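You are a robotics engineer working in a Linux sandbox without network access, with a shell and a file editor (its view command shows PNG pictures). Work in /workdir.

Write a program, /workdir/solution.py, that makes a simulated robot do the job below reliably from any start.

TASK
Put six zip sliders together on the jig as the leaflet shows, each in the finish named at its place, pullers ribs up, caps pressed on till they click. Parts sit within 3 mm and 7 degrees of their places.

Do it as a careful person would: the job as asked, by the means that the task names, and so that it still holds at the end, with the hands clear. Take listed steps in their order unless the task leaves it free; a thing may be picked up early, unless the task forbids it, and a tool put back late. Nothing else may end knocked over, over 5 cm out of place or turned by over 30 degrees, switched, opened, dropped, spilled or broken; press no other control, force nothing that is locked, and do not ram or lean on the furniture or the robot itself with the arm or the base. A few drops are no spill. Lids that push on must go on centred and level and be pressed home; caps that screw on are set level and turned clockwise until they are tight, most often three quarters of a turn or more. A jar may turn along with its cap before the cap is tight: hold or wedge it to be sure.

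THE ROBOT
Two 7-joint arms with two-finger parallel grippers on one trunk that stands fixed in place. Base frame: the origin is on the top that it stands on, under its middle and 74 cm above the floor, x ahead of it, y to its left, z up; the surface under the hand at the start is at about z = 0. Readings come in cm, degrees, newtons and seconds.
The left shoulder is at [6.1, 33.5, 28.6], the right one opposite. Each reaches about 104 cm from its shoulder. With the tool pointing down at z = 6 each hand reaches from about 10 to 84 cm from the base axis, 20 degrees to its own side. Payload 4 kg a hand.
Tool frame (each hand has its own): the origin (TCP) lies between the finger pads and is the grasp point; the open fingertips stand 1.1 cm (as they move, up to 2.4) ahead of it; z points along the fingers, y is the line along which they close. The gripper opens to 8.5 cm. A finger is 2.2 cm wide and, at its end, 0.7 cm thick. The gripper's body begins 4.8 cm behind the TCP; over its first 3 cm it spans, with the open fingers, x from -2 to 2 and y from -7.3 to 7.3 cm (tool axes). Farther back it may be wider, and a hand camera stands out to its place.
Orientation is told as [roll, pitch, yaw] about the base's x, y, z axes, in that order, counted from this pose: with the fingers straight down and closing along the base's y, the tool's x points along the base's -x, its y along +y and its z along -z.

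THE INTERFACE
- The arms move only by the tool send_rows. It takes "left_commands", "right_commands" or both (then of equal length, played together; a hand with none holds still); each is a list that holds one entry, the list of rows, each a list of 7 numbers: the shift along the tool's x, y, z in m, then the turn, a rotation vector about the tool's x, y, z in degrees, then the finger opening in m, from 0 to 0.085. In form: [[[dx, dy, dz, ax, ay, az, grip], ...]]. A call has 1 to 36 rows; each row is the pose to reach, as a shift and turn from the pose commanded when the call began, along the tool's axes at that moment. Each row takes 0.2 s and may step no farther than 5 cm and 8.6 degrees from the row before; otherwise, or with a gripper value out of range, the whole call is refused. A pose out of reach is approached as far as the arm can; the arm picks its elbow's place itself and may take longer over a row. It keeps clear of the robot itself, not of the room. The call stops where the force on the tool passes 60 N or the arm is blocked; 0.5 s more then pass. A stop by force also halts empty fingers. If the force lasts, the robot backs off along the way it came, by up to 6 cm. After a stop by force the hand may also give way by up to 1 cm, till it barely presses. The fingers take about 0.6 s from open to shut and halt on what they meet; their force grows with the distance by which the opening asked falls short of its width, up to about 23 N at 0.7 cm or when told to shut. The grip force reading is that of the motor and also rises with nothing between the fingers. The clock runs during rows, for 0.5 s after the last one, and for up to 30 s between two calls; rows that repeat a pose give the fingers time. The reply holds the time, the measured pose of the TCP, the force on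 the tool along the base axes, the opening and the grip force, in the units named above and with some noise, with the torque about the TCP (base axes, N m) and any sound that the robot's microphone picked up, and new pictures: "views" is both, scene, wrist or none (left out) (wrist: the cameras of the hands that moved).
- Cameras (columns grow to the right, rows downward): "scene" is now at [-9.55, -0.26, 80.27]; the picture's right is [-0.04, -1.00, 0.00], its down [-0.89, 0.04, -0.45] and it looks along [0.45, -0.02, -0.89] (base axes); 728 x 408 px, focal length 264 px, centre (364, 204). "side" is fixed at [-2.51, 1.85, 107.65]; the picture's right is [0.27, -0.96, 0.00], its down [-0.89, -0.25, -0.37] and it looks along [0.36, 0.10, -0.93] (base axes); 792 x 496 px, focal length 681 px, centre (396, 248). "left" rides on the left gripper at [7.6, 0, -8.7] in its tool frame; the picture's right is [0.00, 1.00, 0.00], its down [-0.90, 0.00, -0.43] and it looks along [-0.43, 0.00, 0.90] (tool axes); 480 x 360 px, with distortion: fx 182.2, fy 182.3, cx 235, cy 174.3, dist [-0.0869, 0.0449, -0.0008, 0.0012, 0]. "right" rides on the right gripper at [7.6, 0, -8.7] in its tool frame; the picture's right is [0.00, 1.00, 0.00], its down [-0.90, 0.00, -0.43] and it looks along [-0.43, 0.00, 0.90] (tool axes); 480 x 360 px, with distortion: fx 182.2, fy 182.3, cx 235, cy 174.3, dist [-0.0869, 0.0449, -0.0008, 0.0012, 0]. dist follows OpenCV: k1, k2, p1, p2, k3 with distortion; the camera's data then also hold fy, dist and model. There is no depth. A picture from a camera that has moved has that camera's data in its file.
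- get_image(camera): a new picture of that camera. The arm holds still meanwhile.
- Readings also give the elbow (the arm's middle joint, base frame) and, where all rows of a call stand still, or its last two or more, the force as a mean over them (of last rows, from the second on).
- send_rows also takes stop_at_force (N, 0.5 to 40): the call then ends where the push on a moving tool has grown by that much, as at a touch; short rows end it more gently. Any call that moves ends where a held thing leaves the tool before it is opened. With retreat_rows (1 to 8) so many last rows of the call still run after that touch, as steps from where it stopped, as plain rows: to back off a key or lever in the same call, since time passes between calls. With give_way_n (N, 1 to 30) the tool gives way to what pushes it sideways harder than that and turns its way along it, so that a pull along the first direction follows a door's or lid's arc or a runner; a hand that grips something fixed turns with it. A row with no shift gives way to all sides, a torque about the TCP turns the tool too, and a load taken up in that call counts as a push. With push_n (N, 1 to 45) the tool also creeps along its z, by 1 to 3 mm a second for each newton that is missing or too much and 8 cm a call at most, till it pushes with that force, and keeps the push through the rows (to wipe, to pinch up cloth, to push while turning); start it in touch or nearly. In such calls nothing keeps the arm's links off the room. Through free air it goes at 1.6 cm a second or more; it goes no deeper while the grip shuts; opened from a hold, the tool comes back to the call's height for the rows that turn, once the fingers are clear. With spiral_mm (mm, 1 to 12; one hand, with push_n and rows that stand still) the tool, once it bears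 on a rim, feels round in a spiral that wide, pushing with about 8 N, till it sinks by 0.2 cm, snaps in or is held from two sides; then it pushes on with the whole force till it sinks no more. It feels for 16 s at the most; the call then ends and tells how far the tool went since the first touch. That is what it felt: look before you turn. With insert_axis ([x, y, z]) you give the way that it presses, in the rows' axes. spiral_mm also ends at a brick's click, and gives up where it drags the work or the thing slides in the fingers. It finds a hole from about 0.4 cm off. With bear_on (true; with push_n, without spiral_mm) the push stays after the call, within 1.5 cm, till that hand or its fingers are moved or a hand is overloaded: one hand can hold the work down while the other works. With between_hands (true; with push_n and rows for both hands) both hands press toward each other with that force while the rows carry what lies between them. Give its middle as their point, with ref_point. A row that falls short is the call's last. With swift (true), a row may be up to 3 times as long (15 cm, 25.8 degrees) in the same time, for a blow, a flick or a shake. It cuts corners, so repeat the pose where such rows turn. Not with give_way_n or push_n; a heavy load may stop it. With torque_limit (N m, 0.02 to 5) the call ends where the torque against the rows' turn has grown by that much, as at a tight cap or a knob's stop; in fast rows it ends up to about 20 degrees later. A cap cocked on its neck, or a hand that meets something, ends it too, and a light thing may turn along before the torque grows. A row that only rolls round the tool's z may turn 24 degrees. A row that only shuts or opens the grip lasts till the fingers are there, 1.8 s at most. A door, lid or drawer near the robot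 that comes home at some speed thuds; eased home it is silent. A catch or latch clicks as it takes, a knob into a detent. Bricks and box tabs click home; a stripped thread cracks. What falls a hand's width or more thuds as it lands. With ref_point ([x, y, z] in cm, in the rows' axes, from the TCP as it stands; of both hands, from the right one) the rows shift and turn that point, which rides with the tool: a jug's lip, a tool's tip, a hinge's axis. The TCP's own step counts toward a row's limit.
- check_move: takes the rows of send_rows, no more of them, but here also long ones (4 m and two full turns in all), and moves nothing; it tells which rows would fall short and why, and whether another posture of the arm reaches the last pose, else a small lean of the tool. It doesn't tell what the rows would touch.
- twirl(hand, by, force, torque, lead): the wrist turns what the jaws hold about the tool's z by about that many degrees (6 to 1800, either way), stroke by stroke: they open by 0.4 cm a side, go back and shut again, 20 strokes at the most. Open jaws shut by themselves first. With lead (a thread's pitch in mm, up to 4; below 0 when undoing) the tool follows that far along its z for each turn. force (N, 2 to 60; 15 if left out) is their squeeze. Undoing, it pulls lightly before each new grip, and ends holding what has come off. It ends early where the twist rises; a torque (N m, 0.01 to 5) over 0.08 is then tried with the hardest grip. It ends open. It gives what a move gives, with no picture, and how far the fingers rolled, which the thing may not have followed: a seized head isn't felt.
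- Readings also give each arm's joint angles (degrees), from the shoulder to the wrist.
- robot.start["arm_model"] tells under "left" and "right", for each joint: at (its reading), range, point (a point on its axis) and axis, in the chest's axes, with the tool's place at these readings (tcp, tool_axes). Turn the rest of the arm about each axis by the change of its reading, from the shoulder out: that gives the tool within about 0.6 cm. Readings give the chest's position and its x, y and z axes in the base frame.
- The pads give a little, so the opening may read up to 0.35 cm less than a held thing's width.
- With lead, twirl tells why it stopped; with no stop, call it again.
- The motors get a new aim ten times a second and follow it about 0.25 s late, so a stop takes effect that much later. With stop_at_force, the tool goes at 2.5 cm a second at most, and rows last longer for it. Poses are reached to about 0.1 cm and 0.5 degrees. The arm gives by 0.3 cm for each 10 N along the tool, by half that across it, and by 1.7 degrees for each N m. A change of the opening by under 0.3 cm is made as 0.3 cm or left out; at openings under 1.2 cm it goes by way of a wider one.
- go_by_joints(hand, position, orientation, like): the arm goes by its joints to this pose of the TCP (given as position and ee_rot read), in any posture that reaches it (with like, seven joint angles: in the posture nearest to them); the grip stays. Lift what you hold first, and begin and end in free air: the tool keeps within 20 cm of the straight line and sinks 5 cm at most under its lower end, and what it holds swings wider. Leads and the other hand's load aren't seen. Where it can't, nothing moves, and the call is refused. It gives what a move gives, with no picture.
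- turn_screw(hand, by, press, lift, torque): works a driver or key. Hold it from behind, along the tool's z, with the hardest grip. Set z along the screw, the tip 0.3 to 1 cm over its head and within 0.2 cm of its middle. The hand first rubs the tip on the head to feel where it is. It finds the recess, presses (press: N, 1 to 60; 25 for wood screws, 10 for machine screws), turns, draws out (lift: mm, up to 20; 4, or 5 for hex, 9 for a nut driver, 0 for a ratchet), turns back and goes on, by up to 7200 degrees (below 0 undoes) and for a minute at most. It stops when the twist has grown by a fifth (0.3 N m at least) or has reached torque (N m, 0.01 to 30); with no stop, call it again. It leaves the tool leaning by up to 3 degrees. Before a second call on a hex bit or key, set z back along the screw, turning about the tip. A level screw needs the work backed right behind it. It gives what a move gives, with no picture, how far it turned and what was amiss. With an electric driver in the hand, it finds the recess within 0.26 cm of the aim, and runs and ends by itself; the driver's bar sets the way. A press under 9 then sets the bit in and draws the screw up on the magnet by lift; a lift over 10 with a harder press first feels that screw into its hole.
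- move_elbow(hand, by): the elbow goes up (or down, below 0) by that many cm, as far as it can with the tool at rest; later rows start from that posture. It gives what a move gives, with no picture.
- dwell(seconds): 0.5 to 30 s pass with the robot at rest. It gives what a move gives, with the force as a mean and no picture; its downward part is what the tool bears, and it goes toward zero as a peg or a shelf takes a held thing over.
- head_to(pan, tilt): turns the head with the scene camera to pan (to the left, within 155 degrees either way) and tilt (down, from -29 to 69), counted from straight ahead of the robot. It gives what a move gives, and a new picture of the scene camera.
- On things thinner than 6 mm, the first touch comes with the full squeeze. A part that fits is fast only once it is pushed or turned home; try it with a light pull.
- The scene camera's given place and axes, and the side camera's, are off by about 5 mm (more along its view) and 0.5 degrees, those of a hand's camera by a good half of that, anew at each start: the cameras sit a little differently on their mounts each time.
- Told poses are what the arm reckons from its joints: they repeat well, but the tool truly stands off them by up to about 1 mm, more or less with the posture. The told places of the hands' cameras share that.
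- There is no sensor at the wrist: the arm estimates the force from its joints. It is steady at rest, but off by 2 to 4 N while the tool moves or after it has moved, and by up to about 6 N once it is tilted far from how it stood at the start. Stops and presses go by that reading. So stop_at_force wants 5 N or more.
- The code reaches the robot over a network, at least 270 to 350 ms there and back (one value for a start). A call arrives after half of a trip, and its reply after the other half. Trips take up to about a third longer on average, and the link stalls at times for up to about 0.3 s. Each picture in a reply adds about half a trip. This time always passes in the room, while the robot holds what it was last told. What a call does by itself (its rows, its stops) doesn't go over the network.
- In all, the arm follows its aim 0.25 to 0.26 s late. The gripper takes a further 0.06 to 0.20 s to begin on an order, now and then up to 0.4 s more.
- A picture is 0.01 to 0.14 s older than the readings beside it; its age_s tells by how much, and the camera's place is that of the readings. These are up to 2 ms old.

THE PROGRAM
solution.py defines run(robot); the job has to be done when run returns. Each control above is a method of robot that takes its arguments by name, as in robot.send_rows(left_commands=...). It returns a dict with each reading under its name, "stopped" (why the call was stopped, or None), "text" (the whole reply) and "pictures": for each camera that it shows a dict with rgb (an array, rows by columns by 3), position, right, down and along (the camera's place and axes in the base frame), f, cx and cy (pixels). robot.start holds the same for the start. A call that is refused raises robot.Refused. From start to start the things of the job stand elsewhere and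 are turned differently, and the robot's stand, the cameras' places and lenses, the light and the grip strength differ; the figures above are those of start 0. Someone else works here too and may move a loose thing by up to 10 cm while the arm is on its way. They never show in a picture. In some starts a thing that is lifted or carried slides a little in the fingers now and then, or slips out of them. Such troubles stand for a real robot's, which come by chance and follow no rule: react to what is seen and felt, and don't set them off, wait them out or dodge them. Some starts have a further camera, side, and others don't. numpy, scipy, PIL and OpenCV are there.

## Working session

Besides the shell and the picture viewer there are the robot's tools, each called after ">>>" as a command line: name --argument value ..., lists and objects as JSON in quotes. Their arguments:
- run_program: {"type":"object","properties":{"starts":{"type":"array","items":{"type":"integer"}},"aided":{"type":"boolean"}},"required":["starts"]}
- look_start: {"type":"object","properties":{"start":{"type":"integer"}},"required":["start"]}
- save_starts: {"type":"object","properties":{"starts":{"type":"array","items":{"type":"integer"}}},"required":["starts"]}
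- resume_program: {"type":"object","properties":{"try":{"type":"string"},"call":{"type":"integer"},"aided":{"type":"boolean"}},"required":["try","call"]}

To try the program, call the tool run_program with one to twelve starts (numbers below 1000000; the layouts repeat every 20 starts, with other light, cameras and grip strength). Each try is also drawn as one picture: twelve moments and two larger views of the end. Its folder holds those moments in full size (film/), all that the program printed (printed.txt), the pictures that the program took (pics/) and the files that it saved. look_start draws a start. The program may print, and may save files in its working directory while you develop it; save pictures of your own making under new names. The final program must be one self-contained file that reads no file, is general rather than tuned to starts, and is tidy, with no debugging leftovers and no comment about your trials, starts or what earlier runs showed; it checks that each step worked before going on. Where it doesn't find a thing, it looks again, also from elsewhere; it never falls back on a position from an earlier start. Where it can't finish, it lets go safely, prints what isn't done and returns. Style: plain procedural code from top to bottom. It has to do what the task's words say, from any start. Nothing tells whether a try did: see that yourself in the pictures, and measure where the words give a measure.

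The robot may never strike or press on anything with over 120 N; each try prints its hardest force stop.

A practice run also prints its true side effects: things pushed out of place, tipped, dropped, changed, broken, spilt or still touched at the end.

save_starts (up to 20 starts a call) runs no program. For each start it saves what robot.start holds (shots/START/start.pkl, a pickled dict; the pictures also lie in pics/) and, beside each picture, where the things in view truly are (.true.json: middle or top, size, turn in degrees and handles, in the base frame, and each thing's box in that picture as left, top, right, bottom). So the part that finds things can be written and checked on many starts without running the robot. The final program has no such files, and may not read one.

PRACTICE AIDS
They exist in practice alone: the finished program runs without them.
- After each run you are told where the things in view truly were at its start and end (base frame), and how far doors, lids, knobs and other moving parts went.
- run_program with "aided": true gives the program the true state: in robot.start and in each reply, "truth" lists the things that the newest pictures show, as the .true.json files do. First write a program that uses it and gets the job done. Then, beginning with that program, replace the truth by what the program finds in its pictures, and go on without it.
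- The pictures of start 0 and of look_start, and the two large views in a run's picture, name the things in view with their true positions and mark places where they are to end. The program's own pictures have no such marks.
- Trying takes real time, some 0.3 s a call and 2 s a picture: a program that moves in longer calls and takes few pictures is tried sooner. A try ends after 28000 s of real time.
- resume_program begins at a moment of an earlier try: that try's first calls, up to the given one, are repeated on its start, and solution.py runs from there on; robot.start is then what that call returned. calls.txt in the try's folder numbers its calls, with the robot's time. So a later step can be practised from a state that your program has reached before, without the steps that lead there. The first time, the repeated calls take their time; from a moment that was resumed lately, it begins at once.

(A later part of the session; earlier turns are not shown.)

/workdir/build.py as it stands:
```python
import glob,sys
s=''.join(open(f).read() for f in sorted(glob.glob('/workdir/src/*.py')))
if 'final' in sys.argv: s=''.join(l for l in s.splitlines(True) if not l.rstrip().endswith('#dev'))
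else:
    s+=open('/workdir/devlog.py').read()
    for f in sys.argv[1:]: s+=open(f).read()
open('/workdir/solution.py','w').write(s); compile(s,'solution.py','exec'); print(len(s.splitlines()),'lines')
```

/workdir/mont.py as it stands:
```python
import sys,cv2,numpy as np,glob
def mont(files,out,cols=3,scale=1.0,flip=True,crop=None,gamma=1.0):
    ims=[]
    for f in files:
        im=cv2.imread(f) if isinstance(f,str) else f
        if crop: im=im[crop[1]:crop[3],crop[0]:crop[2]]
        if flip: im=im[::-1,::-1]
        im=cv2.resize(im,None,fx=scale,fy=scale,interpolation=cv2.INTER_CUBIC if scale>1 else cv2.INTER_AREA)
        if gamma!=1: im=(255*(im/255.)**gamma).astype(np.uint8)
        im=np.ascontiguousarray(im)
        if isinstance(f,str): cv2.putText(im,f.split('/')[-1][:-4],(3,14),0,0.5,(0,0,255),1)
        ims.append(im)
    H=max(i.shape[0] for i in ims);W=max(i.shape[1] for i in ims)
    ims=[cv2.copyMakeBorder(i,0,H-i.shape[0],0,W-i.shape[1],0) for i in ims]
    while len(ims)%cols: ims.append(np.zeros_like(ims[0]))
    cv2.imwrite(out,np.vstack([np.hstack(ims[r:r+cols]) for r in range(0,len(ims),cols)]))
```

```bash
cd /workdir; ls; wc -l src/*.py devlog.py dv.py build.py; cat src/a_head.py
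```

```text
__pycache__
build.py
cal_body.py
cal_jig.py
cal_post.py
cal_pul.py
dev.py
dev2.py
devlog.py
dv.py
e0.py
e1.py
e10.py
e11.py
e12.py
e2.py
e3.py
e4.py
e5.py
e6.py
e7.py
e8.py
e9.py
geo.py
ident.pkl
jigfit.pkl
jigs.pkl
lib0.py
lv.py
m1.py
m2.py
mont.py
mounts.pkl
pics
runs
shots
solution.py
src
start0
t1.py
t10.py
t11.py
t12.py
t13.py
t14.py
t2.py
t3.py
t4.py
t5.py
t6.py
t7.py
t8.py
t9.py
truth.py
v
  171 src/a_head.py
  140 src/b_see.py
   67 src/c_find.py
  255 src/d_parts.py
  173 src/e_move.py
   74 src/f_stock.py
  179 src/g_plan.py
  235 src/h_work.py
   71 src/z_run.py
   41 devlog.py
   30 dv.py
    7 build.py
 1443 total
"""Puts six zip sliders together on the jig, in the order that the leaflet shows.

Lengths are in cm and angles in degrees. A pose is a 4 x 4 matrix in the base frame.
The jig's frame lies on its plate, at the holders' stops, with x along the holders.
A part's frame lies on its underside, with x the way it points on the jig.
"""
import math
from itertools import product
from types import SimpleNamespace

import cv2
import numpy as np
from scipy import ndimage
from scipy.optimize import linear_sum_assignment
from scipy.spatial.transform import Rotation

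HANDS = ("left", "right")
DOWN = np.diag([-1.0, 1.0, -1.0])
CAMERA_AT = np.array([7.6, 0.0, -8.7])
CAMERA_AXES = np.array([[0.0, 1.0, 0.0], [-0.9031, 0.0, -0.4294], [-0.4294, 0.0, 0.9031]]).T

BOARD_TOP, RAIL_TOP, PLATE_TOP = 0.9, 1.8, 1.9
BOARD = (-11.75, 17.2, -32.95, 32.95)
PLATE = (-8.95, 4.35, -17.05, 17.05)
RAILS = [(x - 0.28, x + 0.28, -14.9, 14.9) for x in (10.45, 13.85)]
HOLDER_YS = 5.6 * (2.5 - np.arange(6))
KINDS = ("body", "puller", "cap")
SEAT = {"body": (-1.7, 0.0, 0.0), "puller": (0.925, 0.0, 1.1), "cap": (-1.94, 0.0, 1.1)}
CELL = 0.05


# ---------------------------------------------------------------- geometry

def frame(position=(0, 0, 0), axes=np.eye(3)):
    pose = np.eye(4)
    pose[:3, :3], pose[:3, 3] = axes, position
    return pose


def turn(x=0.0, y=0.0, z=0.0):
    return Rotation.from_rotvec([x, y, z], degrees=True).as_matrix()


def apply(pose, points):
    return np.asarray(points, float) @ pose[:3, :3].T + pose[:3, 3]


def undo(pose, points):
    return (np.asarray(points, float) - pose[:3, 3]) @ pose[:3, :3]


def apply_all(poses, points):
    return poses[:, None, :3, 3] + points @ poses[:, :3, :3].transpose(0, 2, 1)


def shifted(pose, x=0.0, y=0.0, z=0.0):
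    return frame((x, y, z)) @ pose


def unit(vectors):
    return vectors / np.maximum(np.linalg.norm(vectors, axis=-1, keepdims=True), 1e-9)


def wrap(angle):
    return (angle + 180.0) % 360.0 - 180.0


def heading(vector):
    return np.degrees(np.arctan2(vector[1], vector[0]))


def angle_between(a, b):
    return np.degrees(np.arccos(np.clip(np.dot(unit(np.asarray(a)), unit(np.asarray(b))), -1, 1)))


def apart(a, b):
    """Distance between two points, seen from above."""
    return np.hypot(a[0] - b[0], a[1] - b[1])


def box_corners(xs, ys, zs):
    return np.array(list(product(xs, ys, zs)), float)


# ---------------------------------------------------------------- shapes

def rect(x0, x1, y0, y1):
    return np.array([(x0, y0), (x1, y0), (x1, y1), (x0, y1)], float)


def mirrored(half):
    half = np.array(half, float)
    return np.vstack([half * (1, -1), half[::-1]])


def along_line(a, b, spacing):
    count = max(1, round(np.linalg.norm(b - a) / spacing))
    return a + (np.arange(count)[:, None] + 0.5) / count * (b - a)


def inside(shape, points):
    cells = ((points - shape.low) / CELL).astype(int)
    return shape.filled.take(np.ravel_multi_index(tuple(np.moveaxis(cells, -1, 0)), shape.filled.shape, mode="clip"))


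def solid(slabs, spacing=0.2):
    """A shape made of slabs (bottom, top, outline, holes...): its voxels and points along its edges."""
    blocks = [np.array([(x, y, z) for x, y in outline for z in (z0, z1)]) for z0, z1, outline, *_ in slabs]
    corners = np.vstack(blocks)
    low, high = corners.min(0), corners.max(0)
    shape = SimpleNamespace(low=low - 4 * CELL, middle=(low + high) / 2, size=high - low, blocks=blocks)
    shape.filled = np.zeros(np.ceil(shape.size / CELL + 8).astype(int), bool)
    edges = []
    for z0, z1, *rings in slabs:
        layer = np.zeros(4 * np.array(shape.filled.shape[:2]), np.uint8)
        cv2.fillPoly(layer, [np.round((ring - shape.low[:2])[:, ::-1] / CELL * 4).astype(np.int32) for ring in rings], 1)
        first, last = np.round((np.array([z0, z1]) - shape.low[2]) / CELL).astype(int)
        shape.filled[layer[2::4, 2::4] > 0, first:last] = True
        for ring in rings:
            for before, a, b in zip(np.roll(ring, 1, 0), ring, np.roll(ring, -1, 0)):
                edges += [(np.append(a, z), np.append(b, z)) for z in (z0, z1)]
                if angle_between(a - before, b - a) > 60:
                    edges.append((np.append(a, z0), np.append(a, z1)))
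    points, tangents = [], []
    for a, b in edges:
        line, tangent = along_line(a, b, spacing), unit(b - a)
        across = np.array([1.0, 0, 0]) if tangent[2] else np.cross(tangent, (0, 0, 1))
        around = [0.06 * (i * across + j * np.cross(tangent, across)) for i, j in product((-1, 1), repeat=2)]
        real = inside(shape, line[:, None] + around).sum(1) % 2 == 1
        points += list(line[real])
        tangents += [(b - a) / len(line)] * real.sum()
    shape.points, shape.tangents = np.array(points), np.array(tangents)
    return shape


def holder_slabs(y):
    return [(0.33, 0.77, rect(-2.25, 0.0, y - 0.6, y + 0.6)), (0.0, 0.77, rect(0.0, 2.2, y - 0.74, y + 0.74)),
            (0.0, 1.1, rect(2.2, 3.6, y - 1.2, y + 1.2)),
            (1.1, 1.55, rect(2.2, 3.6, y - 1.2, y - 1.0)), (1.1, 1.55, rect(2.2, 3.6, y + 1.0, y + 1.2))]


BODY_OUTLINE = mirrored([(-1.7, 0.68), (-1.3, 1.04), (-0.9, 1.17), (-0.5, 1.12), (-0.1, 1.0), (0.3, 0.87), (1.7, 0.86)])
PULLER_OUTLINE = mirrored([(-3.0, 0.85), (2.4, 0.85), (2.75, 0.77), (3.0, 0.46)])
PULLER_WINDOW = rect(-2.73, -1.6, -0.595, 0.595)
CAP_OUTLINE = rect(-1.03, 1.03, -0.44, 0.44)
SHAPES = {
    "body": solid([(0.0, 0.27, BODY_OUTLINE), (0.84, 1.1, BODY_OUTLINE), (0.27, 0.84, rect(-1.62, -0.7, -0.31, 0.31)),
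                   (0.27, 0.84, rect(0.31, 1.7, 0.72, 0.86)), (0.27, 0.84, rect(0.31, 1.7, -0.86, -0.72)),
                   (1.1, 1.6, rect(-1.08, -0.56, -0.245, 0.245)), (1.1, 1.6, rect(0.085, 0.605, -0.245, 0.245))]),
    "puller": solid([(0.0, 0.28, PULLER_OUTLINE, PULLER_WINDOW, rect(2.33, 2.56, -0.34, 0.34))]),
    "cap": solid([(0.65, 0.83, CAP_OUTLINE), (0.41, 0.65, CAP_OUTLINE, rect(-0.86, 0.86, -0.27, 0.27))]
                 + [(0.0, 0.41, rect(*xs, *ys)) for xs in ((-1.03, -0.31), (0.31, 1.03)) for ys in ((-0.44, -0.27), (0.27, 0.44))]
                 + [(0.0, 0.41, rect(*xs, -0.3, 0.3)) for xs in ((-1.03, -0.86), (0.86, 1.03))], 0.15),
}
HOLDERS = solid([slab for y in (-5.6, 0, 5.6) for slab in holder_slabs(y)], 0.25)
JIG = solid([(-1.0, 0.0, rect(*PLATE))] + [slab for y in HOLDER_YS for slab in holder_slabs(y)], 0.35)


def tip_depth(opening):
    """How far the fingertips stand ahead of the TCP."""
    return np.sqrt(5.7 ** 2 - (opening / 2 - 0.63) ** 2) - 3.285


def open_pads():
    """The edges of the wide open finger pads that the hand's own camera sees."""
    paths = [[(-1.09, 4.26, -1.4), (-1.09, 4.26, 1.08), (0.85, 4.26, 1.08), (0.85, 5.07, 1.08), (0.85, 5.07, 0.4)],
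             [(0.85, 4.56, 1.08), (0.85, 4.56, -2.41), (0.85, 5.07, -2.41)]]
    paths = [np.array(path) * (1, side, 1) for path in paths for side in (1, -1)]
    lines = [along_line(a, b, 0.15) for path in paths for a, b in zip(path, path[1:])]
    return SimpleNamespace(points=np.vstack(lines), tangents=np.vstack([np.gradient(line, axis=0) for line in lines]),
                           middle=np.zeros(3), low=np.zeros(3), filled=np.zeros((1, 1, 1), bool))
```

```bash
cd /workdir; cat src/b_see.py src/c_find.py
```

```text
# ---------------------------------------------------------------- pictures

def project(view, points):
    local = undo(view.pose, points)
    return local[..., :2] / np.maximum(local[..., 2:], 0.5) * view.focal + view.centre


def paint(view, mask, points, value):
    """Fills the outline that these points have in the picture."""
    hull = cv2.convexHull(np.round(8 * project(view, points)).astype(np.int32))
    cv2.fillConvexPoly(mask, hull, value, shift=3)


def sample(image, pixels):
    pixels = pixels.astype(np.float32)
    values = cv2.remap(image, pixels.reshape(-1, pixels.shape[-2], 2), None, cv2.INTER_LINEAR)
    return values.reshape(pixels.shape[:-1] + image.shape[2:])


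def gradients(image):
    return [cv2.Scharr(image, -1, dx, 1 - dx) / 32 for dx in (1, 0)]


def make_view(picture, tool, mount, opening):
    """A hand camera's picture without distortion, with its gradients and the part that the hand leaves free."""
    view = SimpleNamespace(pose=tool @ mount, focal=picture["f"], centre=np.array([picture["cx"], picture["cy"]]), edges=None)
    lens = np.array([[picture["f"], 0, picture["cx"]], [0, picture["fy"], picture["cy"]], [0, 0, 1]])
    straight = lens.copy()
    straight[1, 1] = picture["f"]
    size = picture["rgb"].shape[1::-1]
    source = cv2.initUndistortRectifyMap(lens, np.array(picture["dist"]), None, straight, size, cv2.CV_32FC2)[0]
    view.rgb = cv2.remap(picture["rgb"], source, None, cv2.INTER_CUBIC, borderMode=cv2.BORDER_REPLICATE)
    mix = np.array([[0.33, 0.34, 0.33], [0.7, -0.7, 0.0], [0.45, 0.45, -0.9]], np.float32)
    view.image = cv2.GaussianBlur(view.rgb.astype(np.float32) @ mix.T, (0, 0), 0.7)
    view.du, view.dv = gradients(view.image)
    view.grain = 2.0 + 3.0 * np.median(np.linalg.norm(view.du, axis=2))
    view.free = ((source > 3) & (source < np.array(size) - 4)).all(2).astype(np.float32)
    tip, half = tip_depth(opening), opening / 2
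    blocks = [box_corners((-3.9, 3.9), (-7.5, 7.5), (-9.5, -7.0)), box_corners((-2.1, 2.1), (-7.5, 7.5), (-7.0, -4.6))]
    for side in (-1, 1):
        blocks += [box_corners((-1.2, 1.2), (side * (half - 0.1), side * (half + 0.9)), (tip - 3.9, tip + 0.1)),
                   box_corners((-1.0, 1.0), (side * (half + 0.7), side * (half + 1.7)), (tip - 3.9, tip - 0.6)),
                   np.vstack([box_corners((-1.6, 1.6), (side * half, side * (half + 3.4)), [tip - 3.2]),
                              box_corners((-2.1, 2.1), (side * 0.4, side * 7.6), [-5.5])])]
    for block in blocks:
        paint(view, view.free, apply(tool, block), 0)
    return view


# ---------------------------------------------------------------- fitting shapes to pictures

def in_sight(shape, pose, view, hides, anywhere=False):
    """The edge points of a shape that a view shows, with what each one counts for."""
    points, eye = apply(pose, shape.points), view.pose[:3, 3]
    pixels = project(view, points)
    free = np.flatnonzero((sample(view.free, pixels) > 0.9) | anywhere)
    toward = unit(eye - points[free])[:, None] * np.geomspace(0.12, 4.0, 22)[:, None]
    local = toward @ pose[:3, :3]
    clear = ~inside(shape, shape.points[free, None] + local).any(1)
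    clear[clear] = ~hides(points[free[clear], None] + toward[clear])
    seen = free[clear]
    outline = ~inside(shape, shape.points[seen, None] - local[clear, 1:]).any(1)
    strokes = project(view, points[seen] + shape.tangents[seen] @ pose[:3, :3].T) - pixels[seen]
    lengths, ways = np.linalg.norm(strokes, axis=1), unit(strokes)
    normals = ways[:, ::-1] * (1, -1)
    along, across, parallel = (a.astype(np.float32) @ b.T.astype(np.float32) for a, b in ((ways, pixels[seen]), (normals, pixels[seen]), (ways, ways)))
    along = 1 - np.abs(along - along.diagonal()[:, None]) / np.maximum(lengths, 0.1).astype(np.float32)
    across = 1 - np.square((across - across.diagonal()[:, None]) / 2.1)
    crowd = (np.maximum(along, 0) * np.maximum(across, 0) * np.square(np.square(parallel))).sum(1)
    return SimpleNamespace(seen=seen, weights=lengths / np.maximum(crowd, 1), outline=outline, normals=normals)


def nearest_edges(view, pixels, normals, reach):
    """For each point, the offset along its normal of the picture's best edge, and how good that edge is (0 to 1)."""
    offsets = np.arange(-2.4 * reach - 0.6, 2.4 * reach + 0.9, 0.6)
    spots = pixels[:, None] + offsets[:, None] * normals[:, None]
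    du, dv = sample(view.du, spots), sample(view.dv, spots)
    nu, nv = normals[:, 0, None, None], normals[:, 1, None, None]
    across, along = np.linalg.norm(du * nu + dv * nv, axis=2), np.linalg.norm(du * nv - dv * nu, axis=2)
    left, mid, right = across[:, :-2], across[:, 1:-1], across[:, 2:]
    where = offsets[1:-1] + 0.3 * np.clip((right - left) / np.maximum(2 * mid - left - right, 1e-6), -1, 1)
    strength = np.maximum(mid - 0.8 * along[:, 1:-1], 0) * (mid >= left) * (mid >= right)
    merit = strength / (strength + view.grain) * np.exp(-0.5 * (where / reach) ** 2)
    best = np.arange(len(merit)), merit.argmax(1)
    return where[best], merit[best]


def motion(arms):
    """How points move with a shift (cm) and a turn (degrees) about the place that their arms start from."""
    spins = np.radians(np.cross(np.eye(3), arms[:, None])).transpose(0, 2, 1)
    return np.concatenate([np.broadcast_to(np.eye(3), spins.shape), spins], axis=2)


def fit(shape, pose, views, slack, hides, reaches=(3.0, 2.0, 1.4, 1.0, 0.8), floor=None):
    """Moves a shape till its edges lie on those of the pictures.

    slack: how far it may go along and about the base's axes. floor: heights that it has to rest on.
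    Gives its pose, a score to compare with other fits, and for each view the share of its outline that was found.
    """
    stiffness, moved = np.diag(1 / np.square(slack)), np.zeros(6)
    for reach in reaches:
        sights = [(view, in_sight(shape, pose, view, hides)) for view in views]
        for _ in range(2):
            middle = apply(pose, shape.middle)
            matrix, pull = stiffness.copy(), -stiffness @ moved
            for view, sight in sights:
                if len(sight.seen):
                    points = apply(pose, shape.points[sight.seen])
                    pixels = project(view, points)
                    offsets, merit = nearest_edges(view, pixels, sight.normals, reach)
                    slope = np.column_stack([sight.normals, -((pixels - view.centre) * sight.normals).sum(1) / view.focal])
                    slope = slope @ view.pose[:3, :3].T * view.focal / undo(view.pose, points)[:, 2:]
                    rows = np.einsum("ni,nij->nj", slope, motion(points - middle))
                    weighted = rows.T * sight.weights * merit ** 2 * 0.5 / reach
                    matrix, pull = matrix + weighted @ rows, pull + weighted @ offsets
            if floor:
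                points = apply(pose, shape.points)
                gaps = points[:, 2] - floor(points)
                row = motion(points[[gaps.argmin()]] - middle)[0, 2]
                matrix, pull = matrix + 60 * np.outer(row, row), pull - 60 * row * np.clip(gaps.min(), -0.3, 0.3)
            step = np.linalg.solve(matrix, pull)
            pose = frame(middle + step[:3], turn(*step[3:])) @ frame(-middle) @ pose
            moved += step
    score, shares = 0.0, []
    for view in views:
        sight = in_sight(shape, pose, view, hides)
        if not sight.outline.any():
            shares.append(0.0)
            continue
        merit = nearest_edges(view, project(view, apply(pose, shape.points[sight.seen])), sight.normals, 0.9)[1]
        scale = np.linalg.norm(apply(pose, shape.middle) - view.pose[:3, 3]) / view.focal
        score += scale * sight.weights @ (merit - np.where(sight.outline, 0.3, 0.2))
        shares.append(np.average(merit[sight.outline], weights=sight.weights[sight.outline] + 1e-6))
    return SimpleNamespace(pose=pose, score=score, shares=shares)


def nothing(rays):
    return np.zeros(len(rays), bool)


# ---------------------------------------------------------------- the camera, the jig and its labels

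def find_mount(pictures):
    """Where a camera truly sits on its hand, from the open pads in its pictures."""
    views = [make_view(picture, np.eye(4), frame(CAMERA_AT, CAMERA_AXES), 8.5) for picture in pictures]
    for view in views:
        view.free[:] = 1
    pads = open_pads()
    fits = [fit(pads, frame(start), views, (0.5, 0.5, 0.5, 0.01, 0.01, 0.01), nothing, (3, 2, 1.2, 0.8))
            for start in product((-0.5, -0.17, 0.17, 0.5), (-0.4, 0, 0.4), (-0.4, 0, 0.4))]
    return frame(CAMERA_AT - max(fits, key=lambda found: found.score).pose[:3, 3], CAMERA_AXES)


def grid(xs, ys, z):
    return np.stack(np.broadcast_arrays(xs[:, None], ys, z), axis=-1)


def overhead(views, images, masks, points):
    """The weighted mean of what the views show at these points, and the weight behind it."""
    total, weight = 0.0, 0.0
    for view, image, mask in zip(views, images, masks):
        pixels = project(view, points)
        sight = view.pose[:3, 3] - points
        share = (sample(mask, pixels) > 0.9) * (sight[..., 2] / np.linalg.norm(sight, axis=-1)) ** 3
        total, weight = total + share * sample(image, pixels), weight + share
    return (total / np.maximum(weight, 1e-6)).astype(np.float32), weight


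def find_jig(views):
    """The jig's pose, from its blue plate and its holders; None if it isn't seen."""
    points = grid(np.arange(8, 64, 0.2), np.arange(-55, 55, 0.2), PLATE_TOP)
    blues = [np.log((view.rgb[..., 2] + np.float32(8)) / (view.rgb[..., 0] + np.float32(8))) for view in views]
    blue = overhead(views, blues, [view.free for view in views], points)[0]
    plate = cv2.morphologyEx((blue > np.percentile(blue, (50, 97)).mean()).astype(np.uint8), cv2.MORPH_OPEN, np.ones((5, 5)))
    outlines = cv2.findContours(plate, cv2.RETR_EXTERNAL, cv2.CHAIN_APPROX_SIMPLE)[0]
    if not outlines:
        return None
    corners = cv2.boxPoints(cv2.minAreaRect(max(outlines, key=cv2.contourArea)))[:, ::-1] * 0.2 + points[0, 0, :2]
    short = min(corners[1] - corners[0], corners[2] - corners[1], key=np.linalg.norm)
    pose = frame((*corners.mean(0), PLATE_TOP), turn(z=heading(short * np.sign(short[0])))) @ frame((-np.mean(PLATE[:2]), 0, 0))
    views = [view for view in views if apart(view.pose[:3, 3], pose[:3, 3]) < 32]
    fits = [fit(JIG, shifted(pose, x=x), views, (1, 1, 0.001, 0.001, 0.001, 2), nothing) for x in (-0.5, 0, 0.5)]
    found = max(fits, key=lambda found: found.score)
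    return found.pose if max(found.shares, default=0) > 0.4 else None


def standard(patch):
    """Lettering cut to its bounds, at one size, with mean 0 and length 1."""
    rows, columns = np.flatnonzero(patch.mean(1) > 0.3 * patch.mean(1).max()), np.flatnonzero(patch.max(0) > 0.45 * patch.max())
    patch = cv2.resize(patch[rows[0]:rows[-1] + 1, columns[0]:columns[-1] + 1], (72, 16), interpolation=cv2.INTER_AREA)
    patch = cv2.GaussianBlur(patch, (0, 0), 1.0)
    return unit((patch - cv2.GaussianBlur(patch, (0, 0), 4.0)).ravel())


def read_label(jig, views, y):
    """The finish named in front of the holder at y."""
    points = apply(jig, grid(np.arange(-7.2, -8.8, -0.04), y + np.arange(2.7, -2.7, -0.04), 0.0))
    patch = overhead(views, [view.image[..., 0].copy() for view in views], [view.free for view in views], points)[0]
    seen = standard(np.maximum(patch - np.median(patch), 0))
    likeness = {}
    for word in ("gold", "silver", "black"):
        canvas = cv2.putText(np.zeros((90, 330), np.uint8), word.upper(), (10, 70), cv2.FONT_HERSHEY_SIMPLEX, 2.4, 255, 9)
        likeness[word] = seen @ standard(canvas.astype(np.float32))
    print(y, {k: round(float(v), 2) for k, v in likeness.items()})  #dev
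    return max(likeness, key=likeness.get)
```

```bash
cd /workdir; cat src/d_parts.py
```

```text
# ---------------------------------------------------------------- finding the loose parts

PAD = 100
SEARCH_RADIUS = {"body": 2.1, "puller": 3.2, "cap": 1.6}
LEAST_SCORE = {"body": 2.2, "puller": 3.5, "cap": 0.9}
STEADY_LIES = {"body": [turn(x=by) @ turn(z=nose) for by, nose in ((0, 0), (90, -6.8), (-90, 6.8), (151, 0), (180, 0), (209, 0))],
               "puller": [np.eye(3)], "cap": [turn(x=by) for by in (0, 90, -90, 180)]}
COMPASS = np.array([turn(z=way)[:2, 0] for way in range(0, 360, 45)])
LEANS = [turn(*(by * way)) for by in (17, 33) for way in COMPASS]
LEANING_LIES = {"body": LEANS, "cap": LEANS + [turn(x=by) for by in (-120, -60, 60, 120)],
                "puller": [turn(y=by) for by in (-20, -10, 10, 20)] + [turn(x=by) for by in (-30, 30)]}


def ground_map():
    """Height of the table, the board, the rack and the plate, in millimetre cells around the jig."""
    x, y, height = np.moveaxis(grid(np.arange(-29.95, 40, 0.1), np.arange(-69.95, 70, 0.1), 0.0), -1, 0).copy()
    for (x0, x1, y0, y1), top in [(BOARD, BOARD_TOP), (PLATE, PLATE_TOP)] + [(rail, RAIL_TOP) for rail in RAILS]:
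        height[(x > x0) & (x < x1) & (y > y0) & (y < y1)] = top
    return height


GROUND = ground_map()


def cells_of(job, points):
    cells = ((undo(job.jig, points)[..., :2] + (30, 70)) * 10).astype(int)
    return np.clip(cells[..., 0], 0, 699), np.clip(cells[..., 1], 0, 1399)


def middle_of(part):
    return apply(part.pose, SHAPES[part.kind].middle)


def height_map(job, parts):
    """The ground with the holders and these parts on it."""
    height = GROUND.copy()
    blocks = [apply(job.jig, block) for block in JIG.blocks[1:]]
    blocks += [apply(part.pose, block) for part in parts for block in SHAPES[part.kind].blocks]
    for block in sorted(blocks, key=lambda block: block[:, 2].max()):
        cv2.fillConvexPoly(height, cv2.convexHull(np.column_stack(cells_of(job, block)[::-1]).astype(np.int32)), block[:, 2].max())
    return np.maximum(height, GROUND)


def note_supports(job):
    """Notes what a loose part can rest on."""
    job.rest = cv2.erode(height_map(job, [part for part in job.parts if part.seated]), np.ones((3, 3)))


def cover(job, place, but=None):
    """A test of which lines of sight near a place run into the ground, the jig or another known part."""
    others = [(SHAPES[part.kind], part.pose) for part in job.parts if part is not but and apart(middle_of(part), place) < 6]

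    def hides(rays):
        hidden = rays[..., 2] < GROUND[cells_of(job, rays)] - 0.2
        for shape, pose in others + [(JIG, job.jig)]:
            hidden[:, 2:] |= inside(shape, undo(pose, rays[:, 2:]))
        return hidden.any(1)
    return hides


def corner_strength(view, points, seen):
    """How strong the picture's edges are in their weakest direction, around these points of a level grid."""
    colour = np.log(cv2.GaussianBlur(sample(view.rgb, project(view, points)), (0, 0), 0.6) + np.float32(20))
    du, dv = gradients(colour - 0.5 * colour.mean(2, keepdims=True))
    damping = seen[..., None] / np.sqrt(np.sqrt((du ** 2 + dv ** 2).sum(2, keepdims=True)) + 0.03)
    uu, vv, uv = (cv2.GaussianBlur((a * b * damping ** 2).sum(2), (0, 0), 3.0) for a, b in ((du, du), (dv, dv), (du, dv)))
    return (uu + vv) / 2 - np.hypot((uu - vv) / 2, uv)


def find_spots(job, views):
    """Places where a loose part may lie, each with its strength, the strongest first."""
    points = apply(job.jig, grid(np.arange(-22, 28, 0.2), np.arange(-62, 62, 0.2), 1.3 - PLATE_TOP))
    known = [box_corners((-2.5, 3.8), (y - 1.3, y + 1.3), (0, 1.6)) for y in HOLDER_YS]
    known += [box_corners((PLATE[1] - 0.3, PLATE[1]), (side * 16.7, side * PLATE[3]), (-1, 0)) for side in (-1, 1)]
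    known += [box_corners((PLATE[0], -7.4), PLATE[2:], [0]), box_corners((18.6, 45), (-23, 23), (-PLATE_TOP, -PLATE_TOP + 0.1)),
              np.vstack([box_corners([18.6], (-22, 22), [-PLATE_TOP]), box_corners([32], (-22, 22), (-PLATE_TOP, 23))])]
    total, weight = 0.0, 0.0
    for view in views:
        mask, sight = view.free.copy(), view.pose[:3, 3] - points
        for block in known:
            if (undo(view.pose, apply(job.jig, block))[:, 2] > 0.5).any():
                paint(view, mask, apply(job.jig, block), 0)
        seen = cv2.erode(sample(mask, project(view, points)), np.ones((5, 5))) > 0.9
        share = (sight[..., 2] / np.linalg.norm(sight, axis=-1)) ** 4
        total = total + share * corner_strength(view, points, seen)
        weight = weight + share * cv2.GaussianBlur(seen.astype(float), (0, 0), 3.0)
    strength = total / np.maximum(weight, 0.3)
    strength = cv2.GaussianBlur(strength - ndimage.percentile_filter(strength, 30, (71, 1)), (0, 0), 3.5)
    peaks = (strength == ndimage.maximum_filter(strength, 7)) & (strength > 0.003)
    return sorted(zip(strength[peaks], points[peaks]), key=lambda spot: -spot[0])


def edge_maps(view):
    """For twelve directions, how good an edge (0 to 1) lies at or beside each pixel."""
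    maps = []
    uu, vv, uv = ((a * b).sum(2) for a, b in ((view.du, view.du), (view.dv, view.dv), (view.du, view.dv)))
    for way in np.radians(np.arange(0, 180, 15)).tolist():
        across = np.maximum((uu + vv) / 2 + (uu - vv) / 2 * math.cos(2 * way) + uv * math.sin(2 * way), 0)
        strength = np.maximum(np.sqrt(across) - 1.2 * np.sqrt(np.maximum(uu + vv - across, 0)), 0)
        maps.append(cv2.GaussianBlur(strength / (strength + 1.5 * float(view.grain)), (0, 0), 0.8))
    return np.pad(np.where(view.free > 0, maps, 0.25) - 0.25, ((0, 0), (PAD, PAD), (PAD, PAD))).astype(np.float32)


def search(job, kind, place, views, lies, leaning=False):
    """Lays a part on the ground around a place, in each lie and at each yaw; gives the poses that suit best first."""
    shape = SHAPES[kind]
    steps = np.arange(-1, 1.001, 0.16 / SEARCH_RADIUS[kind]) * SEARCH_RADIUS[kind]
    spots = (grid(steps, steps, 0.0) + (place[0], place[1], 0)).reshape(-1, 3)
    rows, columns = cells_of(job, spots)
    found = []
    for lie, yaw in product(lies, np.arange(0, 180 if kind == "cap" else 360, 6 if kind == "puller" else 10)):
        axes = turn(z=yaw) @ lie
        arms = (shape.points - shape.middle) @ axes.T
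        under = arms[(shape.points[:, 2] < 0.01) | (arms[:, 2] < arms[:, 2].min() + 0.1)][::2]
        reach = np.round(10 * under @ job.jig[:3, :3]).astype(int)
        ground = job.rest.take((rows * 1400 + columns)[:, None] + reach[:, 0] * 1400 + reach[:, 1], mode="clip")
        spots[:, 2] = (ground - under[:, 2]).max(1)
        touches = ground - under[:, 2] > spots[:, 2:] - 0.25
        steady = (touches.astype(np.float32) @ (under[:, :2] @ COMPASS.T > -0.3).astype(np.float32)).all(1)
        if leaning:
            steady &= np.where(touches, ground, 0).max(1) > np.where(touches, ground, 9).min(1) + 0.2
        if not steady.any():
            continue
        centres = spots[steady]
        centre, score = centres[np.argmin(np.linalg.norm(centres[:, :2] - place[:2], axis=1))], 0.0
        for view in views:
            sight = in_sight(shape, frame(centre - axes @ shape.middle, axes), view, nothing, anywhere=True)
            _, height, width = view.edges.shape
            origins = np.round(np.clip(project(view, centres), -20, (width - 2 * PAD + 20, height - 2 * PAD + 20)) + PAD)
            offsets = np.round(project(view, centre + arms[sight.seen]) - project(view, centre))
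            ways = np.round(heading(sight.normals.T) / 15) % 12
            index = (origins @ (1, width)).astype(int)[:, None] + (offsets @ (1, width) + ways * width * height).astype(int)
            score = score + view.edges.take(index, mode="clip") @ (sight.weights * np.where(sight.outline, 1.0, 0.6))
        found.append((score.max(), frame(centres[score.argmax()] - axes @ shape.middle, axes)))
    return [pose for _, pose in sorted(found, key=lambda pair: -pair[0])]


def near_a_step(job, kind, pose):
    shape = SHAPES[kind]
    return np.ptp(job.rest[cells_of(job, apply(pose, shape.middle + 1.3 * (shape.points - shape.middle)))]) > 0.2


def borne(job, kind, pose):
    """Whether the ground touches a part all round its middle."""
    points = apply(pose, SHAPES[kind].points)
    gaps = points[:, 2] - job.rest[cells_of(job, points)]
    arms = points[gaps < 0.22] - apply(pose, SHAPES[kind].middle)
    return (arms[:, :2] @ COMPASS.T > -0.35).any(0).all()


def hollow_shade(pose, views):
    """How much darker (0 to 1) the pictures are where a cap in this pose would show its hollow."""
    cap, shades = SHAPES["cap"], []
    hollow = box_corners(np.arange(-0.7, 0.71, 0.1), (-0.12, 0, 0.12), (0.15, 0.28))
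    skin = box_corners(np.arange(-0.8, 0.81, 0.1), (-0.2, 0, 0.2), (0.3, 0.5, 0.7))
    for view in views:
        toward = unit(undo(pose, view.pose[:3, 3]) - cap.middle) * np.arange(0.05, 1.3, 0.05)[:, None]
        bare = hollow[~inside(cap, hollow[:, None] + toward).any(1)]
        walled = skin[inside(cap, skin[:, None] + toward).sum(1) > 1]
        if len(bare) > 5 and len(walled) > 5:
            dark, light = (np.median(sample(view.image, project(view, apply(pose, points)))[:, 0]) + 5 for points in (bare, walled))
            shades.append(1 - dark / light)
    return np.clip(np.mean(shades), 0, 1) if shades else 0.0


def settle(job, kind, pose, views, but=None):
    """Fits a part that lies about so: in the nearest steady lie, or leaning where there is something to lean on."""
    shape = SHAPES[kind]
    middle = apply(pose, shape.middle)
    hides = cover(job, middle, but)
    fits = []
    if near_a_step(job, kind, pose):
        fits.append(fit(shape, pose, views, (0.5, 0.5, 0.3, 8, 8, 8), hides, floor=lambda points: job.rest[cells_of(job, points)]))
        fits[0].flat, pose = False, fits[0].pose
        fits[0].score -= (0.16 if borne(job, kind, pose) else 0.3) * abs(fits[0].score)
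        middle = apply(pose, shape.middle)
    lie = min(STEADY_LIES[kind], key=lambda lie: angle_between(lie[2], pose[2, :3]))
    if not fits or angle_between(lie[2], pose[2, :3]) < 14:
        axes = turn(z=heading((pose[:3, :3] @ lie.T)[:, 0])) @ lie
        pose = frame(middle - axes @ shape.middle, axes)
        points = apply(pose, shape.middle + 0.85 * (shape.points - shape.middle))
        pose[2, 3] += job.rest[cells_of(job, points)].max() - apply(pose, shape.points)[:, 2].min()
        fits.append(fit(shape, pose, views, (0.5, 0.5, 0.02, 0.001, 0.001, 8), hides))
        fits[-1].flat = lie is STEADY_LIES[kind][0]
    found = max(fits, key=lambda found: found.score)
    tilt = angle_between(found.pose[:3, 2], (0, 0, 1))
    if kind == "cap" and tilt > 55:
        found.score *= 0.92 + 0.7 * hollow_shade(found.pose, views)
    found.kind, found.score = kind, found.score / len(views) * (1.0 if tilt < 55 else 0.96 if tilt < 125 else 0.85)
    return found


def convincing(found):
    return found.score > LEAST_SCORE[found.kind] and np.mean(found.shares) > 0.38


def overlaps(job, found, but):
    shape = SHAPES[found.kind]
    core = apply(found.pose, shape.middle + 0.7 * (shape.points - shape.middle))
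    for part in job.parts:
        if part is not but and apart(middle_of(part), core[0]) < 7:
            other = SHAPES[part.kind]
            if (np.abs(undo(part.pose, core) - other.middle) < 0.42 * other.size).all(1).mean() > 0.25:
                return True
    return False


def identify(job, place, views, kinds, but=None):
    """The part that best explains what the views show around a place; None if none does."""
    def fits_for(kind, lies, count, leaning=False):
        fits = [settle(job, kind, pose, views, but) for pose in search(job, kind, place, views, lies, leaning)[:count]]
        return [found for found in fits if convincing(found) and not overlaps(job, found, but)]

    for view in views:
        if view.edges is None:
            view.edges = edge_maps(view)
    fits = [found for kind in kinds for found in fits_for(kind, STEADY_LIES[kind][:1], 4)]
    best = max(fits, key=lambda found: found.score, default=None)
    if best and best.flat and np.mean(best.shares) > 0.56:
        kinds = [best.kind] if best.kind == "cap" or (best.kind == "body" and near_a_step(job, "body", best.pose)) else []
    for kind in kinds:
        fits += [found for lie in STEADY_LIES[kind][1:] for found in fits_for(kind, [lie], 2)]
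        fits += fits_for(kind, LEANING_LIES[kind], 8, True)
    return max(fits, key=lambda found: found.score, default=None)


def colour_of(found, views):
    """How bright and how yellow a part looks."""
    shape = SHAPES[found.kind]
    cells = shape.low + (np.argwhere(shape.filled[::3, ::3, ::3]) * 3 + 0.5) * CELL
    points = apply(found.pose, shape.middle + 0.75 * (cells - shape.middle))
    colours = []
    for view in views:
        pixels = project(view, points)
        pixels = pixels[sample(view.free, pixels) > 0.9]
        if len(pixels) > 10:
            colour = np.log(np.median(sample(view.rgb, pixels), axis=0) + 4.0)
            colours.append((colour.mean() - np.log(np.median(view.image[view.free > 0, 0]) + 4.0), colour[0] - colour[2]))
    return np.median(colours, axis=0) if colours else np.zeros(2)


def name_finishes(job):
    """Shares the finishes that are still wanted out among the loose parts, by their colours."""
    for kind in KINDS:
        loose = [part for part in job.parts if part.kind == kind and not part.seated]
        wanted = [place.finish for place in job.places if kind not in place.parts]
        costs = np.zeros((len(loose), len(wanted)))
        for row, part in enumerate(loose):
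            bright, yellow = part.colour
            part.finish = None
            costs[row] = [{"gold": 0.6 - 2 * yellow, "silver": -0.25 - bright, "black": 0.25 + bright}[finish] for finish in wanted]
        for row, column in zip(*linear_sum_assignment(costs)):
            loose[row].finish = wanted[column]
```

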